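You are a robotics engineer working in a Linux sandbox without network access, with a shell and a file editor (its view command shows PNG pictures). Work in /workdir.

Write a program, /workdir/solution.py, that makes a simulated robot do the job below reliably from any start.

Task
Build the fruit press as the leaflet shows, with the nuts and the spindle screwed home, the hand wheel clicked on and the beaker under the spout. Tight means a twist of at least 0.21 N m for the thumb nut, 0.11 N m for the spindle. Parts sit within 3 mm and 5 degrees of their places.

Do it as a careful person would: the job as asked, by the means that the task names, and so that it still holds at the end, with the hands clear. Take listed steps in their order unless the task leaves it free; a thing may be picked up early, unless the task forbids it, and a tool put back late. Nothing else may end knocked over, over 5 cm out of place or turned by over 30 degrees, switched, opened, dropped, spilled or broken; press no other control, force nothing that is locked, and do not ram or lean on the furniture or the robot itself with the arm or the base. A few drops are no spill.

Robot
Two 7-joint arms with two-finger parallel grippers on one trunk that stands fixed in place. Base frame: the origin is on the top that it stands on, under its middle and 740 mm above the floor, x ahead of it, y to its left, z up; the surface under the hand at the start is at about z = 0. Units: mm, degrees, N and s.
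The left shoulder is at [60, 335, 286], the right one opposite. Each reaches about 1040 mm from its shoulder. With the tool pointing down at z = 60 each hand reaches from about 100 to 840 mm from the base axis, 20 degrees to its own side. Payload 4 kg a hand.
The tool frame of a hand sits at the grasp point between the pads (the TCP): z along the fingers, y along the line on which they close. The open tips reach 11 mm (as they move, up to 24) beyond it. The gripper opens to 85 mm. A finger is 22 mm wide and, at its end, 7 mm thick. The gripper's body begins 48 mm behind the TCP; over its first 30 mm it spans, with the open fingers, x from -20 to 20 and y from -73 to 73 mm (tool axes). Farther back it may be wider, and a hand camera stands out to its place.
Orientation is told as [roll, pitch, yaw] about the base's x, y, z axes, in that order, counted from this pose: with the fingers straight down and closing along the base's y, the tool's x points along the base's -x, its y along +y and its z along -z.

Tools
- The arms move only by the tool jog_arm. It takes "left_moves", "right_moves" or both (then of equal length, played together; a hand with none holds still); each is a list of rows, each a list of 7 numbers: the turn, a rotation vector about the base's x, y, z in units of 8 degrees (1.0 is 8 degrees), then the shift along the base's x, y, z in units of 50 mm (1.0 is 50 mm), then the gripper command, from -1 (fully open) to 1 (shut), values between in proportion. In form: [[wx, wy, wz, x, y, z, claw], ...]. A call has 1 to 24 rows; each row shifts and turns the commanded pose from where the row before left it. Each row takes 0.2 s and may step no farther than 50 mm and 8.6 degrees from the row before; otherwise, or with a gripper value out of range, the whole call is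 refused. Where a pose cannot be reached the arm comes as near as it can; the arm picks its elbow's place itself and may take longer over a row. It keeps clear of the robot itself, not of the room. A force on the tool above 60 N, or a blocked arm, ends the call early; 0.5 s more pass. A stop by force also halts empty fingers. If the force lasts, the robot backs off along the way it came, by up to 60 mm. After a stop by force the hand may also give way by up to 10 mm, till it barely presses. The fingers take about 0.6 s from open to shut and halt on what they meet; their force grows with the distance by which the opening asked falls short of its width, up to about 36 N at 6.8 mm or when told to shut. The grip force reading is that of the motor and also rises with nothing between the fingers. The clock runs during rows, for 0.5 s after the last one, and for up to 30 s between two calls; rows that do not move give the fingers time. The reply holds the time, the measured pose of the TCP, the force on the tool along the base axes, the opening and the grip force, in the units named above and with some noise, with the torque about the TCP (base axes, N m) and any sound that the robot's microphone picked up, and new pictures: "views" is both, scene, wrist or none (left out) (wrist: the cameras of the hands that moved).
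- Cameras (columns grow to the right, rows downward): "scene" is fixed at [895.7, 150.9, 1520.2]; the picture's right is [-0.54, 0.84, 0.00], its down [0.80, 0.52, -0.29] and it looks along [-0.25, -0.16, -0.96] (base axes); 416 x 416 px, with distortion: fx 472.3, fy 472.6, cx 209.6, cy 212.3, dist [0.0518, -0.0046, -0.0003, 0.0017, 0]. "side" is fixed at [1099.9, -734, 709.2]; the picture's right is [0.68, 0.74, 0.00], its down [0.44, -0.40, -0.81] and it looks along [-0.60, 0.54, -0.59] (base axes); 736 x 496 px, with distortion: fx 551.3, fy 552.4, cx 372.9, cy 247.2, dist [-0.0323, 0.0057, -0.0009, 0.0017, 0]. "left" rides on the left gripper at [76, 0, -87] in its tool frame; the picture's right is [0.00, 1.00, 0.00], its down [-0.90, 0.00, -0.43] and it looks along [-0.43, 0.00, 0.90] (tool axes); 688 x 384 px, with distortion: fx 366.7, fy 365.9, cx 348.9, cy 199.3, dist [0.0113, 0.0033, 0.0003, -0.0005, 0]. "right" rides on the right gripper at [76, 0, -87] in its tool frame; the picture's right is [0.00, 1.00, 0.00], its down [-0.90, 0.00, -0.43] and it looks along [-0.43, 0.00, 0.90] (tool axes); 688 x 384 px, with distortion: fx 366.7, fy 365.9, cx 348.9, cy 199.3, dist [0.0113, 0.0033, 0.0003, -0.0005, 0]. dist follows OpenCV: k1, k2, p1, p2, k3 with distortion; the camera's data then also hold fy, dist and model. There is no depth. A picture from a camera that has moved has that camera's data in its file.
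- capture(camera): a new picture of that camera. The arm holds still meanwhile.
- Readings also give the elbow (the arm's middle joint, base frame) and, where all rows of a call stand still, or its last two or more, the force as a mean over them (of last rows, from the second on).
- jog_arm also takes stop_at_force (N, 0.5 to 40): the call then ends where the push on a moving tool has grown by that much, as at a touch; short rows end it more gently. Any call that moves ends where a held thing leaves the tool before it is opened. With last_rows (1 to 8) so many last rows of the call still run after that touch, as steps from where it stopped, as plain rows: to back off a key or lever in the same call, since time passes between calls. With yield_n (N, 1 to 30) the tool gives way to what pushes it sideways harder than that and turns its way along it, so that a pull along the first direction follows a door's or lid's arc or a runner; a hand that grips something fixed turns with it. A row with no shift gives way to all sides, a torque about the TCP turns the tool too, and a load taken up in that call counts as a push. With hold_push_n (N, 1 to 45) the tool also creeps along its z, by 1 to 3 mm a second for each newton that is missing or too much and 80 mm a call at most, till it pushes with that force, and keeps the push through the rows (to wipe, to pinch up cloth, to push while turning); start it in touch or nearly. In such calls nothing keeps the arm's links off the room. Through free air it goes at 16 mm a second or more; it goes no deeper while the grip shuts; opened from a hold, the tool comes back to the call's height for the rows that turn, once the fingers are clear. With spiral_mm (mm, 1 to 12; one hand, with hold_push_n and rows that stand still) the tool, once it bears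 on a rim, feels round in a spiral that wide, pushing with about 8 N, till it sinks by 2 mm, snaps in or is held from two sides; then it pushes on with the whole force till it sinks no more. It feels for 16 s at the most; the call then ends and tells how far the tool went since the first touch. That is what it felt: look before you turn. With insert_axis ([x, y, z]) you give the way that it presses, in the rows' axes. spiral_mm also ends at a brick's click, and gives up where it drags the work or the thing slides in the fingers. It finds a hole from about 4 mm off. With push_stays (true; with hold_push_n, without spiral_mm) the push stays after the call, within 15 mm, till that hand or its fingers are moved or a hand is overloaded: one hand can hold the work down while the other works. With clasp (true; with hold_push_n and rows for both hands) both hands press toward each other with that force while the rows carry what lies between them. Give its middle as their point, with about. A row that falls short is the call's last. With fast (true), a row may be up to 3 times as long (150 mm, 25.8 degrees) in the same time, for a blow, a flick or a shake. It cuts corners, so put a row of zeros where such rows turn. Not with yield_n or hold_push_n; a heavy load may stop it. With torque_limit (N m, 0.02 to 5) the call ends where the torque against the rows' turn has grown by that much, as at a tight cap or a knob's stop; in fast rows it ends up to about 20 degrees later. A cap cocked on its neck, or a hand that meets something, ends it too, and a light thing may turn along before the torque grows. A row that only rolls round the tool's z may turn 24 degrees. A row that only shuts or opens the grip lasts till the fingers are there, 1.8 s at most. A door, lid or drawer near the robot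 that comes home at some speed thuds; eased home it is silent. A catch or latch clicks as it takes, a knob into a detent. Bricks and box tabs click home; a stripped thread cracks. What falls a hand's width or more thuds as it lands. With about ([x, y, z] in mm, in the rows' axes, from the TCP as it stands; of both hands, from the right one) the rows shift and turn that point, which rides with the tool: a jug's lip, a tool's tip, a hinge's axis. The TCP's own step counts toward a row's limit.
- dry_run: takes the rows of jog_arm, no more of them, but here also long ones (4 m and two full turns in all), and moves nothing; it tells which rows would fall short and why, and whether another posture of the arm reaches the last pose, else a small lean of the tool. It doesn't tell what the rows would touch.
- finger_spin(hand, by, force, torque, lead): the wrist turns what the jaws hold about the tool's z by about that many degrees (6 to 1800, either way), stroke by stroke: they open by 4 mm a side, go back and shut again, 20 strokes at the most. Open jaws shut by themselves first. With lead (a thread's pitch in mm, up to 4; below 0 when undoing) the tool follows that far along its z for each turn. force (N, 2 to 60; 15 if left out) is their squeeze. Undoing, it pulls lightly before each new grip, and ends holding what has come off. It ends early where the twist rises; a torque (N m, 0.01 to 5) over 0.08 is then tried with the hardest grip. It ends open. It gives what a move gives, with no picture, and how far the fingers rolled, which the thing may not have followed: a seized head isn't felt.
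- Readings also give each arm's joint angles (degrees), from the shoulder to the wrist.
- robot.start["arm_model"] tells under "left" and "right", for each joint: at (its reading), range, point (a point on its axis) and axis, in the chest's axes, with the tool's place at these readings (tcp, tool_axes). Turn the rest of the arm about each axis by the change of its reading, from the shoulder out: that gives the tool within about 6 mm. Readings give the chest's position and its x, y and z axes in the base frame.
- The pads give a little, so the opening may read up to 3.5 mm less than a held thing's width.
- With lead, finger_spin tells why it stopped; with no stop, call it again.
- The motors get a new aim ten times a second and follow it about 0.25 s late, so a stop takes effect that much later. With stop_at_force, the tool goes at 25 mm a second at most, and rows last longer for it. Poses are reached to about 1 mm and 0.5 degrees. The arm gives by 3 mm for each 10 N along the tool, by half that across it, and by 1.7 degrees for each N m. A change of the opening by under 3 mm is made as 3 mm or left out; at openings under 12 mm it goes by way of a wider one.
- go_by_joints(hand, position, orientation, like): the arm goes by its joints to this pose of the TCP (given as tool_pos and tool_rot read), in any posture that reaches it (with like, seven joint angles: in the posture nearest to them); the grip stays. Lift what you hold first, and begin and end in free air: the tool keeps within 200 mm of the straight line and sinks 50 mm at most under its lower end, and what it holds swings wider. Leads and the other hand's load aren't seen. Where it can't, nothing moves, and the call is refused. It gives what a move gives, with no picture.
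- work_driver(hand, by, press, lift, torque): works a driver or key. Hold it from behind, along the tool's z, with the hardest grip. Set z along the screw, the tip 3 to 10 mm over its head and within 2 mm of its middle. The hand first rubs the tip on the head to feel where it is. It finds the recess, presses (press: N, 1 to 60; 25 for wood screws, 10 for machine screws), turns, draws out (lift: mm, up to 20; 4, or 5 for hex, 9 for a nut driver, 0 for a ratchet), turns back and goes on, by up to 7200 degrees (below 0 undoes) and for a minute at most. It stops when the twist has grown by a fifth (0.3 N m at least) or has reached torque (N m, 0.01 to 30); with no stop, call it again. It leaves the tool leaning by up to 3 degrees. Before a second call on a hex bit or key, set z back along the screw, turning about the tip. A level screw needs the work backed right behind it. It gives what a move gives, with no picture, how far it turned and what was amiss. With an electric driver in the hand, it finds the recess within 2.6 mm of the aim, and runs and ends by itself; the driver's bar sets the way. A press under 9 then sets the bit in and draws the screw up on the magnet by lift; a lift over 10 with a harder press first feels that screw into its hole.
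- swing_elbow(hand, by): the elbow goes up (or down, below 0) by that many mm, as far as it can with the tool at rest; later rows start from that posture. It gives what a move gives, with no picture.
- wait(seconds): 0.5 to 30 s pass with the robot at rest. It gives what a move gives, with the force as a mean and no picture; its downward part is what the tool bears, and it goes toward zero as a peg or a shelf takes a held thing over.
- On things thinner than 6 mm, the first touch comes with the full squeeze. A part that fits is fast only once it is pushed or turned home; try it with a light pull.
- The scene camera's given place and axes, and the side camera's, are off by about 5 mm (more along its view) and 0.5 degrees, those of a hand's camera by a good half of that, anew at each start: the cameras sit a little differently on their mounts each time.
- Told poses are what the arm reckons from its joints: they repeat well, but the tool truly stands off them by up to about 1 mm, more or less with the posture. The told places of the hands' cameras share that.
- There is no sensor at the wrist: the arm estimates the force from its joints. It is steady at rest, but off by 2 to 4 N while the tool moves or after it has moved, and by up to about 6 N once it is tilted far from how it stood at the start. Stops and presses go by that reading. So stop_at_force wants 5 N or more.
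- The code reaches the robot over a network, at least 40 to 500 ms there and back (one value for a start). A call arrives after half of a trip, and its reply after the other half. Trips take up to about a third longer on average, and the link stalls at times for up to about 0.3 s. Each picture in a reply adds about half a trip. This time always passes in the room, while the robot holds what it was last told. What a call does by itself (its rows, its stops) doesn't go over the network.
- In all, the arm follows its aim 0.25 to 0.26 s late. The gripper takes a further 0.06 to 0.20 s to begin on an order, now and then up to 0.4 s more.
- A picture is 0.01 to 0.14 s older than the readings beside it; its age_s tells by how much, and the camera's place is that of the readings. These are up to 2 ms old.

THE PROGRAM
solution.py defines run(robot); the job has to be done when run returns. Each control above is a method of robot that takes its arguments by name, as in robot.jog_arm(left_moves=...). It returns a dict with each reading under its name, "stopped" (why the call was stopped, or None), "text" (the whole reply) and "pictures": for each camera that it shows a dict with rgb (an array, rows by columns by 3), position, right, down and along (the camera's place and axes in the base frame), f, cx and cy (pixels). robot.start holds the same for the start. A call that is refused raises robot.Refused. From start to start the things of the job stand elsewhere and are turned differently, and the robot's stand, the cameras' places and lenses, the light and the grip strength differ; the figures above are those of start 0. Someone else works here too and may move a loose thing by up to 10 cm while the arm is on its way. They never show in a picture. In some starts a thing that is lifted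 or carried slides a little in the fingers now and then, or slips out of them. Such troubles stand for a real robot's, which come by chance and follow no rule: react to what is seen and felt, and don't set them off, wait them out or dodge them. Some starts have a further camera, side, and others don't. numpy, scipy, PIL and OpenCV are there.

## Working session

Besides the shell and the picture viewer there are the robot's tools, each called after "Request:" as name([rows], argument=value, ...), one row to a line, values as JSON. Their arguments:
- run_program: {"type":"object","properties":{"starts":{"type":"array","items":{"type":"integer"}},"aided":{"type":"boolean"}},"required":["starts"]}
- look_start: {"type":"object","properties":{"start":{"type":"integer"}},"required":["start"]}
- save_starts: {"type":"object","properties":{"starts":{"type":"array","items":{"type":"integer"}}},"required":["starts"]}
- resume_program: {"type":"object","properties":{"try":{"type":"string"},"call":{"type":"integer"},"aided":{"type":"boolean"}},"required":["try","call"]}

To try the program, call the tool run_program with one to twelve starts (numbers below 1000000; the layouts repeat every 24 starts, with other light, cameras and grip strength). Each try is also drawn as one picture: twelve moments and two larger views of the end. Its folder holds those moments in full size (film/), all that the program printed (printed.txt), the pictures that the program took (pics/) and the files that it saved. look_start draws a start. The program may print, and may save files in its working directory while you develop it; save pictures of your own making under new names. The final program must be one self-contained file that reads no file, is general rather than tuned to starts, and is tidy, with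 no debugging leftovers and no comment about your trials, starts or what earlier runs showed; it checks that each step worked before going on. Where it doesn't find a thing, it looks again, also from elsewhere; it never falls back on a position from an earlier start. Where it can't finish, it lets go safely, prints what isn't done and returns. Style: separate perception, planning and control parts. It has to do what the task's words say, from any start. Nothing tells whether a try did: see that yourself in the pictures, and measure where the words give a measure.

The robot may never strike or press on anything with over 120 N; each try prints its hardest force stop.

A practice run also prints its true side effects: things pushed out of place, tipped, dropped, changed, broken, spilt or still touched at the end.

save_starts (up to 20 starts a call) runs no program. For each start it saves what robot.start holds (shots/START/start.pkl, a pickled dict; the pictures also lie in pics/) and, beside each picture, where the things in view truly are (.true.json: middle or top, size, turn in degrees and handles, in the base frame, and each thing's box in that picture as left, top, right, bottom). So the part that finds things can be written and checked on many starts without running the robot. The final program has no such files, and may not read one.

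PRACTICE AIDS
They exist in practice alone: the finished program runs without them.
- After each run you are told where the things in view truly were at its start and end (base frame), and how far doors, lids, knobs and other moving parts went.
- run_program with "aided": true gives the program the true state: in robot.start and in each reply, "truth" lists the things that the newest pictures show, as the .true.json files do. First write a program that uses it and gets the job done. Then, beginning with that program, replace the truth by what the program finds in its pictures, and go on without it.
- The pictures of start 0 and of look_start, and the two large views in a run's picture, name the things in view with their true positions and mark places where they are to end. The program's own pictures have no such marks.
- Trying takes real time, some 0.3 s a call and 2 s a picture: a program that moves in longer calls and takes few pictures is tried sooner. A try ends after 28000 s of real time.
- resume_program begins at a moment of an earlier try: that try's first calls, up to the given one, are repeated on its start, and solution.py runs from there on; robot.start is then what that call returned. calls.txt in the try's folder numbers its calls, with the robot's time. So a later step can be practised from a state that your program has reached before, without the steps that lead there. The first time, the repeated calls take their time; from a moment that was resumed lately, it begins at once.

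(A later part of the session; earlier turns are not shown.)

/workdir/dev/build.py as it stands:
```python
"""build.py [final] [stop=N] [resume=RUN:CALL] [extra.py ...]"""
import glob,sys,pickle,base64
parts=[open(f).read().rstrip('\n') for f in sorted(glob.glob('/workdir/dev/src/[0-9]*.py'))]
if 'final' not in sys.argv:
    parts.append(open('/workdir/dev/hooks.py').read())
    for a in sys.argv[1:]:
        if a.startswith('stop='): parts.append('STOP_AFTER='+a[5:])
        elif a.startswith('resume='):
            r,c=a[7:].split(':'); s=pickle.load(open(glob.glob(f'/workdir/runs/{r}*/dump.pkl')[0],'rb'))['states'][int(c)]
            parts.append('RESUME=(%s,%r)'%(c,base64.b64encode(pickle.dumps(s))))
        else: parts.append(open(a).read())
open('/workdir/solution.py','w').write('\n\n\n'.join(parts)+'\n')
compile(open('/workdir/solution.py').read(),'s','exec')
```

```bash
cd /workdir/dev; cat src/60_job.py
```

```text
# ======================================================================================
# The job: looking, handling, and the leaflet's steps in their order.
# ======================================================================================

class Lookout:
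    """Takes the cameras to where they are needed. One arm at a time is out over the table."""

    def __init__(self, link, arms, scene):
        self.link, self.arms, self.scene = link, arms, scene
        self.active = None

    def arms_for(self, point):
        """Both arms, first the one that is better placed to look at a point."""
        return sorted(self.arms, key=lambda arm: norm(arm.limb.shoulder[:2] - point[:2]) + 200 * (arm.camera.mount is None))

    def use(self, arm):
        if self.active not in (None, arm):
            self.active.travel(self.active.parking, obstacles_in(self.scene))
        self.active = arm

    def view_from(self, arms, target, distance, camera_bearing, obliquity):
        """A picture of a point, taken by the first of some arms that can, in a list; none if none can."""
        for arm in arms:
            tool = plan_view(arm.limb, np.array(target), distance, camera_bearing, obstacles_in(self.scene), 85, obliquity)
            if tool is not None:
                self.use(arm)
                with suppress(OutOfReach):
                    arm.travel(tool, obstacles_in(self.scene))
                    arm.asked = 85
                    return [arm.look()]
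        return []

    def begin(self):
        """Takes both hands out of the way, and finds the press and the leaflet."""
        pictures = self.link.readings["pictures"]
        views = [Camera().view(pictures[camera]) for camera in ("scene", "side") if camera in pictures]
        for arm in self.arms:
            arm.sail([arm.limb.raised(arm.stance, 400)])
            arm.travel(arm.parking, obstacles_in(self.scene))
        views.append(self.link.view("scene"))
        self.scene.find(views[-1:], self.scene.base)
        for place in ([550, y, 0] for y in (0, 300, -300, 600, -600)):
            if self.scene.base.lost:
                self.scene.find(self.view_from(self.arms_for(place), place, 560, 0, 0), self.scene.base)
        if self.scene.base.lost:
            raise Failure("the base of the press is not to be found")
        self.scene.find_leaflet(views)

    def calibrate(self, arm):
        """Measures how an arm's camera sits, by looking at one thing from all sides."""
        if arm.camera.mount is not None:
            return
        scene, base = self.scene, self.scene.base
        hoops = [hoop for hoop in scene.known() if "hoop" in hoop.name and not (hoop.host or hoop.fallen)]
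        thing = min([base] + hoops, key=lambda thing: abs(norm((thing.middle - arm.limb.shoulder)[:2]) - 450)
                    - 80 * (thing is base))
        target = moved(thing.pose, [0, 0, min(thing.shape.middle[2], PLATE_TOP)])
        distance, outward = 330 if thing is base else 230, bearing(target - arm.limb.shoulder)
        views = [view for side, scale, obliquity in ((0, 1.5, 0), (45, 1, 25), (135, 1, 25), (-135, 1, 25), (-45, 1, 25))
                 for view in self.view_from([arm], target, distance * scale, outward + side, obliquity)]
        found = calibrate(views, thing, scene.known(thing))
        if found is None:
            scene.lose(thing)
            raise Trouble(f"the {thing.name} is not where it was")
        arm.camera.mount = found[0]
        scene.shove(thing, found[1] @ inverse(thing.pose))

    def survey(self):
        """Looks over the table round the press, from more and more places, for the things that stand on it."""
        scene, views = self.scene, []
        for x, y, side in ((50, -280, 0), (50, 280, 0), (150, 0, 0), (-60, 380, 90), (-60, -380, -90), (-120, 0, 0)):
            target = moved(scene.base.pose, [x, y, 0])
            views += self.view_from(self.arms_for(target), target, 560, heading(scene.base.pose) + side, 0)
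            if len(views) >= 2:
                scene.track_leaflet(views)
                scene.check(views)
                for thing in scene.lost_standing():
                    scene.find(views, thing)
                if not scene.lost_standing():
                    return

    def tour(self, place):
        """Pictures of a place from four sides."""
        arm, points = self.arms_for(place)[0], obstacles_in(self.scene).points
        self.calibrate(arm)
        tallest = points[norm(points[:, :2] - place[:2], axis=1) < 70, 2].max(initial=50)
        target = np.r_[place[:2], 0.6 * tallest]
        views = [view for side in (-140, -60, 60, 140)
                 for view in self.view_from([arm], target, 400, bearing(target - arm.limb.shoulder) + side, 30)]
        self.scene.track_leaflet(views)
        return views

    def seek(self, thing, place):
        """Looks round a place for a lost thing, and for whatever it may have knocked over."""
        scene, views = self.scene, self.tour(place)
        if len(views) < 2:
            return
        scene.hunt(views, thing, place)
        if not thing.lost and norm(thing.middle[:2] - place[:2]) > 90:
            scene.lose(thing)
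            place = thing.middle
            views = self.tour(place)
            scene.hunt(views, thing, place)
        for other in scene.check(views, thing) + scene.check_staves(views, thing):
            scene.hunt(views, other, other.middle)

    def search(self, thing):
        """Looks for a lost thing where it was; if that has been done in vain, all over the table."""
        if thing.sought:
            self.survey()
            for place in search_places(self.scene.ground, thing.middle):
                if thing.lost:
                    self.seek(thing, place)
            if thing.lost:
                raise Failure(f"the {thing.name} is not to be found")
        elif self.scene.colours[thing.name]:
            self.seek(thing, thing.middle)
        else:
            self.survey()
        thing.sought = True


class Handling:
    """Carries out one transfer with one arm, checking each stage."""

    def __init__(self, arm, scene, plan):
        self.arm, self.scene, self.plan = arm, scene, plan
        self.part, self.grasp, self.seat = plan.part, plan.grasp, plan.seat
        self.kind = KINDS[self.part.name]
        self.under_way = False      # from when the part is taken until it has been looked at in its seat
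        self.placed = False

    @property
    def holds(self):
        return bool(self.arm.load) and self.arm.opening > max(self.grasp.width - 4, 0.8)

    def backed_off(self, pose, distance):
        """The tool's pose at some distance from its grasp on the part at a pose."""
        stance = self.arm.limb.stance(pose @ shift(*distance * self.grasp.back) @ self.grasp.tool)
        return pose_of(self.arm.limb.raised(stance))

    def lose(self, thing):
        self.scene.lose(thing)
        raise Trouble(f"the {thing.name} is not where it should be")

    def spot(self, sway):
        """Places the part anew before it is taken."""
        view, part, scene = self.arm.look(), self.part, self.scene
        if not scene.track(view, part.host or part, sway):
            self.lose(part.host or part)
        spread = 0.7, sway, 0.3, 0.3, 0.3, bool(self.kind.period)
        if part.host and not scene.refine(view, part, centre_frame(part), spread, 0.3):
            self.lose(part)

    def approach(self):
        """Brings the open fingers to both sides of the part. Returns the pose from which they went in."""
        arm, part, grasp = self.arm, self.part, self.grasp
        part.pose = self.plan.pick
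        arm.asked = min(grasp.width + grasp.spare + 20, 85)
        arm.travel(self.backed_off(part.pose, self.kind.look), obstacles_in(self.scene))
        self.spot(5)
        offset, rotation = step_between(self.plan.pick, part.pose)
        if norm(offset) > 15 or norm(rotation) > 15:
            raise Trouble(f"the {part.name} has been moved")
        arm.asked = grasp.width + grasp.spare
        distance = depth_in_hand(part, grasp) + 11
        arm.move(self.backed_off(part.pose, distance))
        self.spot(2)
        outside, goal = self.backed_off(part.pose, distance), part.pose @ grasp.tool
        arm.settle(outside, 1.2)
        if arm.feel(goal, 9, 5) and norm((arm.tool - goal)[:3, 3]) > 3.5:
            self.back_out(outside)
        return outside

    def back_out(self, outside):
        arm = self.arm
        arm.limb.shunned.append(self.part.pose @ self.grasp.tool)
        arm.load, self.under_way = None, False
        self.scene.lose(self.part)
        arm.grip(self.grasp.width + self.grasp.spare)
        arm.move(outside, 10)
        raise Trouble(f"the {self.part.name} did not come along with the fingers")

    def fetch(self):
        """Takes the part and lifts it free."""
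        arm, part, grasp = self.arm, self.part, self.grasp
        outside, way = self.approach(), way_out(part, obstacles_in(self.scene, part))
        if part.host is self.scene.base and self.seat.thread:
            self.unscrew()
        arm.grip(0)
        print("grip", part.name, arm.opening)
        if abs(arm.opening - grasp.width) > 3.5:
            self.back_out(outside)
        arm.load = part.at(inverse(arm.tool) @ part.pose)
        arm.load.pose[1, 3] = inverse(grasp.tool)[1, 3]
        part.host, part.built, self.under_way = None, None, True
        if arm.feel(shift(*way) @ arm.aim, 20, 5):
            self.back_out(outside)

    def unscrew(self):
        """Takes the part off the thread on which it has been left."""
        height = self.arm.tool[2, 3]
        for _ in range(3):
            self.arm.spin(-1800, self.seat.pitch, 1.5 * self.seat.torque)
            if self.arm.opening < self.grasp.width + 3:
                break
        self.part.pose = shift(z=self.arm.tool[2, 3] - height) @ self.part.pose

    def sight(self, doubt):
        """Places the held part in the hand, and the thing that it is to go into."""
        arm, part, host = self.arm, self.part, self.plan.host
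        view = arm.look()
        part.pose = view.hand.pose @ arm.load.pose
        frame = view.hand.pose.copy()
        frame[:3, 3] = moved(part.pose, self.grasp.point)
        seen = any(self.scene.refine(view, part, frame, np.multiply(self.grasp.play, [scale, 1] * 3), need, swings)
                   for scale, need, swings in ((doubt, 0.5, [0]), (3, 0.35, both_ways(12, 24, 36))))
        arm.load.pose = inverse(view.hand.pose) @ part.pose
        if not seen and host is self.scene.base:
            raise Trouble(f"the {part.name} is not held as it should be")
        if host and not self.scene.track(view, host, 1.5) and host is self.scene.base:
            self.lose(host)

    def insert(self):
        """Brings the held part to its seat, or to where its thread or catch begins."""
        arm, plan, seat = self.arm, self.plan, self.seat
        stop = seat.thread + 3 * seat.clicks
        allowed = min(3.5, (seat.entry - stop) * 0.6) if seat.entry else 3.5

        def tool_at(height, aside=0.0):
            return plan.target(height, aside) @ inverse(arm.load.pose)

        def short():
            return (arm.tool @ arm.load.pose)[2, 3] - plan.target(stop)[2, 3]

        for attempt in range(4):
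            arm.travel(tool_at(seat.hover, seat.aside), obstacles_in(self.scene, self.part))
            self.sight(1 + min(attempt, 1))
            if obstacles_in(self.scene, self.part).room_along(arm.limb, tool_at(0), arm.opening, way_in(plan.host, seat)) < -1:
                raise Trouble(f"the {seat.name} has shifted in the fingers")
            arm.sail([arm.stance_of(tool_at(height, seat.aside)) for height in (seat.hover - 4, seat.entry + 5)], 25)
            if not plan.host:
                arm.feel(tool_at(-20), 7, 2.5)
                return
            if seat.aside and arm.feel(tool_at(5), 8, 4):
                arm.move(tool_at(seat.hover, seat.aside + 6), 8)
                continue
            arm.settle(tool_at(seat.entry + 5))
            touched = seat.entry > stop + 25 and arm.feel(tool_at(stop + 6), 9, 5)
            touched = arm.feel(tool_at(stop - 3), 7, 2) or touched
            print("touched", touched, round(short(), 1))
            if short() > 1.5:
                arm.feel(tool_at(stop - 9), 13, 2.5)
                print("pushed", round(short(), 1))
            if short() > allowed and attempt and seat.entry:
                arm.grope(3, 12)
                print("groped", round(short(), 1))
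            if short() <= allowed:
                return
            arm.rise(max(seat.entry + 8 - stop - short(), 8), 8)
            arm.move(tool_at(seat.entry + 8, seat.aside), 8)
        raise Trouble(f"the {seat.name} does not go into its place")

    def screw(self):
        """Screws the held part home, and then tight."""
        arm, seat = self.arm, self.seat
        needed = seat.thread / seat.pitch * 360
        arm.load, self.part.pose = None, self.plan.target(seat.thread)
        turned, jams = 0.0, 0
        while turned < needed + 1500 and jams < 3:
            rolled, risen = arm.spin(1800 if turned else 480, seat.pitch, 0.3)
            turned += max(rolled, 1)
            if risen and turned > needed - 600:
                arm.spin(40, seat.pitch, seat.torque)
                return
            jams += risen
            if turned < 600:
                centred = self.plan.target(seat.thread - turned / 360 * seat.pitch) @ self.grasp.tool
                arm.sail([np.r_[centred[:3, 3], 0, 0, arm.stance[5]]], 5)
        raise Trouble(f"the {seat.name} does not screw home")

    def click(self):
        """Presses the held part on until its catch is heard to take, or it withstands a light pull."""
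        arm = self.arm
        arm.link.heard = ""
        for force in (30, 38):
            arm.feel(shift(z=-0.8 * force) @ arm.tool, force, 3)
            arm.aim = shift(z=-0.6 * max(arm.reading("contact_force")[2], 0)) @ arm.tool
            arm.move(arm.tool, 5)
            if "snap" in arm.link.heard or "click" in arm.link.heard:
                return
        if not arm.feel(shift(z=14) @ arm.aim, 9, 1):
            raise Trouble(f"the {self.seat.name} does not click on")

    def release(self):
        """Opens the fingers and draws them back."""
        arm = self.arm
        arm.load = None
        arm.grip(self.grasp.width + self.grasp.spare)
        arm.move(self.backed_off(arm.aim @ inverse(self.grasp.tool), max(self.seat.entry, 35)), 15)

    def confirm(self):
        """Looks whether the part sits in its seat. One that has been laid down has to be looked for anew."""
        part, seat, scene = self.part, self.seat, self.scene
        home = self.plan.target()
        part.pose, part.host, part.lift, self.under_way = home, self.plan.host, seat.hover, False
        if part.fallen:
            scene.lose(part)
            return
        self.arm.sail([self.arm.limb.stance(self.backed_off(home, max(self.kind.look, seat.entry)))])
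        spread = 2, 2, 2, 1.5, 1.5, 1.5 * bool(self.kind.period)
        seen = scene.refine(self.arm.look(), part, centre_frame(part), spread, 0.45)
        offset, rotation = step_between(*(pose @ shift(*part.shape.middle) for pose in (home, part.pose)))
        print("seated", part.name, seen, offset.round(1), rotation.round(1))
        if not (seen or seat.thread or seat.clicks) or norm(offset * [1, 1, 0.6]) > 4 or norm(rotation) > 4.5:
            self.lose(part)
        part.pose = home
        if part.host is scene.base:
            part.built = scene.open_steps()[0]

    def deliver(self):
        """Puts the held part into its seat, unless it is there already, and lets go of it."""
        self.under_way = True
        if not self.placed:
            self.insert()
            if self.seat.thread:
                self.screw()
            if self.seat.clicks:
                self.click()
            self.placed = True
        self.release()
        self.confirm()

    def abandon(self):
        """Lets go of a part that is no longer in hand, or lowers one that is until it rests."""
        arm = self.arm
        if self.holds:
            arm.feel(shift(z=-arm.aim[2, 3]) @ arm.aim, 7, 5)
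        if arm.load:
            self.part.pose = arm.tool @ arm.load.pose
        self.scene.lose(self.part)
        self.under_way = False
        self.release()


class Job:
    ACTIONS = 24    # that one step of the leaflet may take

    def __init__(self, robot):
        link = Link(robot)
        self.scene = Scene()
        self.arms = {arm.limb: arm for arm in (Arm(link, "left"), Arm(link, "right"))}
        self.lookout = Lookout(link, list(self.arms.values()), self.scene)
        self.handling = None

    @property
    def busy(self):
        return bool(self.handling) and self.handling.under_way

    def transfer(self):
        plan = Strategy(self.scene, self.arms).next_transfer()
        if plan is None:
            name = self.scene.open_steps()[0].name
            for part in [part for part in self.scene.parts() if part.name == name and not part.built][:1]:
                self.scene.lose(part.host or part)
            raise Trouble(f"no arm can take the {name} to its place")
        arm = self.arms[plan.limb]
        self.lookout.calibrate(arm)
        self.lookout.use(arm)
        if isinstance(plan, Drag):
            print("DRAG", plan.part.name, arm.side, round(plan.cost, 2), plan.way)
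            self.drag(arm, plan)
        else:
            print("PLAN", plan.part.name, arm.side, round(plan.cost, 2), plan.grasp.width, round(plan.grasp.cost, 2), plan.host and plan.host.name)
            self.handling = Handling(arm, self.scene, plan)
            self.handling.fetch()
            self.handling.deliver()

    def drag(self, arm, plan):
        """Pulls a part into the open, where it then has to be looked for."""
        arm.asked = 0
        arm.travel(shift(z=40) @ plan.tool, obstacles_in(self.scene))
        self.scene.lose(plan.part)
        if arm.feel(shift(z=-6) @ plan.tool, 6, 4):
            plan.part.pose = shift(*plan.way) @ plan.part.pose
            arm.drag(plan.way, 9)
        arm.rise(40, 15)

    def empty_hand(self):
        """After a trouble: puts down the part if it is still held, and takes it for lost if it is not."""
        handling = self.handling
        handling.arm.hold(3)
        plan = handling.holds and Strategy(self.scene, self.arms).putting_down(handling.plan, handling.arm.load)
        if plan:
            self.handling = Handling(handling.arm, self.scene, plan)
        if plan or handling.placed:
            self.handling.deliver()
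        else:
            handling.abandon()

    def advance(self):
        """Does the one thing that is most pressing."""
        if self.busy:
            self.empty_hand()
        elif self.scene.missing():
            self.lookout.search(self.scene.missing())
        else:
            self.transfer()

    def build(self):
        self.lookout.begin()
        actions = Counter()
        while self.scene.open_steps():
            step = self.scene.open_steps()[0]
            actions[step] += 1
            if actions[step] > self.ACTIONS:
                raise Failure(f"the {step.name} could not be put in its place")
            try:
                self.advance()
            except (Trouble, ValueError) as trouble:
                print(f"Trying again, as {trouble}.")

    def leave(self):
        """Ends with both hands empty and clear of everything."""
        for attempt in range(5):
            try:
                if self.busy and attempt < 2:
                    self.empty_hand()
                if self.busy:
                    self.handling.abandon()
                self.lookout.use(None)
                return
            except Trouble as trouble:
                print(f"Trying again, as {trouble}.")

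    def run(self):
        try:
            self.build()
        except Exception as reason:     # whatever it is, the hands must not be left as they are
            print(f"Giving up, as {reason}.")
        self.leave()
        undone = [seat.name for seat in self.scene.open_steps()]
        print("Not fitted: " + ", ".join(undone) + "." if undone else "The press is built.")


def run(robot):
    Job(robot).run()
```

```bash
cd /workdir/dev; export OMP_NUM_THREADS=1; python3 build.py; (timeout 560 python3 fake.py 0 1 2 3 4 5 6 7 8 9 10 11 > /workdir/tmp/f0.txt 2>&1 &) ; timeout 560 python3 fake.py 12 13 14 15 16 17 18 19 20 21 22 23 > /workdir/tmp/f1.txt 2>&1; sleep 10; cat /workdir/tmp/f0.txt /workdir/tmp/f1.txt
```

```text
0 cal5:base stRe10 stRe0 stR0 stR0 stR0 stR0 stR6 stR6 cal5:base blL6 brR6 plR0 beR0 nuR0 nuR0 spR0 whR0 beR17 | calls 242 t 611 [718. 107. 130.] cpu 46
1 UNWIND cal5:base stLe30 stLe20 stL16 stL16 stL12 stL12 stL6 stL0 blL6 brL6 plL0 beL0 nuL0 nuL0 spL0 whL0 beL17 | calls 233 t 582 [719. 108. 129.] cpu 41
2 cal5:base stLe30 stLe20 stLe20 stLe20 stL16 stL12 [staveL>rack w32 c1.6] stL6 [staveL>rack w32 c1.6] stL6 blL6 brL6 plL0 beL8 nuL0 nuL0 spL0 whL0 beL17 | calls 255 t 642 [721. 109. 149.] cpu 56
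3 cal5:black stLe30 stLe20 stLe20 stL16 stL12 stL12 stL0 [staveL>rack w32 c1.2] stL0 blL6 brL6 plL0 beL16 nuL0 nuL0 spL0 whL0 beL17 | calls 248 t 613 [722. 104. 133.] cpu 49
4 cal5:base stLe38 stLe30 stLe20 stL16 stL12 stL12 stL6 stL0 blL6 brL6 plL0 beL8 nuL0 nuL0 spL0 whL0 beL17 | calls 234 t 596 [718. 101. 129.] cpu 44
5 UNWIND cal5:base stLe20 stLe10 stLe10 stL12 stL6 stL6 stL0 stL0 blL6 brL6 plL0 beL8 nuL0 nuL0 spL0 whL0 beL17 | calls 233 t 576 [721. 108. 128.] cpu 34
6 UNWIND cal5:base stLe20 stLe20 stLe10 stL16 stL12 stL12 stL0 stL0 blL6 brL6 plL0 beL8 nuL0 nuL0 spL0 whL0 beL17 | calls 233 t 586 [718. 105. 129.] cpu 44
7 cal5:base stLe30 stLe20 stL16 stL16 stL6 stL12 stL0 stL0 blL6 brL6 plL0 beL0 nuL0 nuL0 spL0 whL0 beL17 | calls 235 t 585 [721. 109. 128.] cpu 28
8 cal5:base stLe38 stLe30 stLe20 stL16 stL12 stL12 stL12 stL0 blL6 brL6 plL0 beL0 nuL0 nuL0 spL0 whL0 beL17 | calls 233 t 587 [719. 105. 129.] cpu 36
9 cal5:base stLe30 stLe30 stLe20 stLe20 stL16 stL12 stL6 [staveL>rack w32 c1.5] stL6 blL6 brL6 plL10 beL8 nuL0 nuL0 spL0 whL0 beL21 | calls 247 t 622 [717. 108. 148.] cpu 46
10 cal5:base stLe30 stLe20 stL16 stL16 stL6 stL12 stL6 stL0 blL6 brL6 plL0 beL8 nuL0 nuL0 spL0 whL0 beL17 | calls 233 t 581 [722. 106. 128.] cpu 35
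11 cal5:base stLe38 stLe30 stLe30 stL16 stL12 stL12 stL6 stL0 blL6 brL6 plL0 beL8 nuL0 nuL0 spL0 whL0 beL17 | calls 234 t 592 [717. 105. 131.] cpu 33
12 cal5:base stLe30 stLe20 stLe20 stL16 stL16 stL12 stL6 stL0 blL6 brL6 plL10 beL8 nuL0 nuL0 spL0 whL0 beL17 | calls 235 t 589 [722. 110. 129.] cpu 41
13 cal5:base stLe38 stLe30 stLe20 stL16 stL12 stL12 stL6 stL0 blL6 brL6 plL0 beL8 nuL0 nuL0 spL0 whL0 beL17 | calls 234 t 595 [718. 104. 130.] cpu 41
14 cal5:base stLe30 stLe30 stLe20 stLe20 stL16 stL16 stL6 stL6 blL6 brL6 plL0 beL0 nuL0 nuL0 spL0 whL0 beL17 | calls 234 t 592 [720. 109. 146.] cpu 37
15 cal5:base stLe30 stLe20 stL16 stL16 stL6 stL12 stL6 stL0 blL6 brL6 plL0 beL0 nuL0 nuL0 spL0 whL0 beL17 | calls 235 t 588 [718. 109. 129.] cpu 42
16 cal5:base stLe20 stLe20 stLe20 stL16 stL6 stL6 stL0 [staveL>rack w32 c1.2] stL0 blL6 brL6 plL10 beL8 nuL0 nuL0 spL0 whL0 beL21 | calls 246 t 613 [717. 104. 129.] cpu 46
17 cal5:base stLe38 stLe30 stL16 stL16 stL6 stL12 stL0 cal5:brass [staveR>rack w32 c1.2] stL12 blL6 brL6 plL0 beL0 nuL0 nuL0 spL0 whL0 beL17 | calls 256 t 652 [720. 107. 138.] cpu 49
18 UNWIND cal5:base stLe20 stLe10 stLe10 stL16 stL6 stL0 stL0 [staveL>rack w32 c1.2] stL0 blL6 brL6 plL10 beL8 nuL0 nuL0 spL0 whL0 beL17 | calls 243 t 600 [717. 106. 128.] cpu 46
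19 cal5:base stLe38 stLe30 stLe30 stLe20 stL16 stL12 stL12 stL6 blL6 brL6 plL0 beL8 nuL0 nuL0 spL0 whL0 beL17 | calls 234 t 589 [717. 108. 137.] cpu 38
20 cal5:base stLe30 stLe20 stLe20 stLe20 stL16 stL12 stL6 stL0 blL6 brL6 plL10 beL24 nuL0 nuL0 spL0 whL0 beL17 | calls 233 t 579 [718. 108. 151.] cpu 29
21 UNWIND cal5:base stLe30 stLe20 stLe20 stLe20 stL12 stL12 stL6 stL0 blL6 brL6 plL0 beL0 nuL0 nuL0 spL0 whL0 beL17 | calls 235 t 590 [718. 108. 147.] cpu 38
22 cal5:base stLe30 stLe20 stLe20 stLe20 stL12 stL12 stL6 [staveL>None w32 c1.8] stL0 blL6 brL6 plL0 beL16 nuL0 nuL0 spL0 whL0 beL17 | calls 245 t 616 [720. 109. 148.] cpu 54
23 cal5:base stLe20 stLe20 stLe20 stL16 stL6 stL6 stL0 [staveL>rack w32 c1.2] stL0 blL6 brL6 plL0 beL0 nuL0 nuL0 spL0 whL0 beL17 | calls 243 t 605 [721. 102. 129.] cpu 42
```

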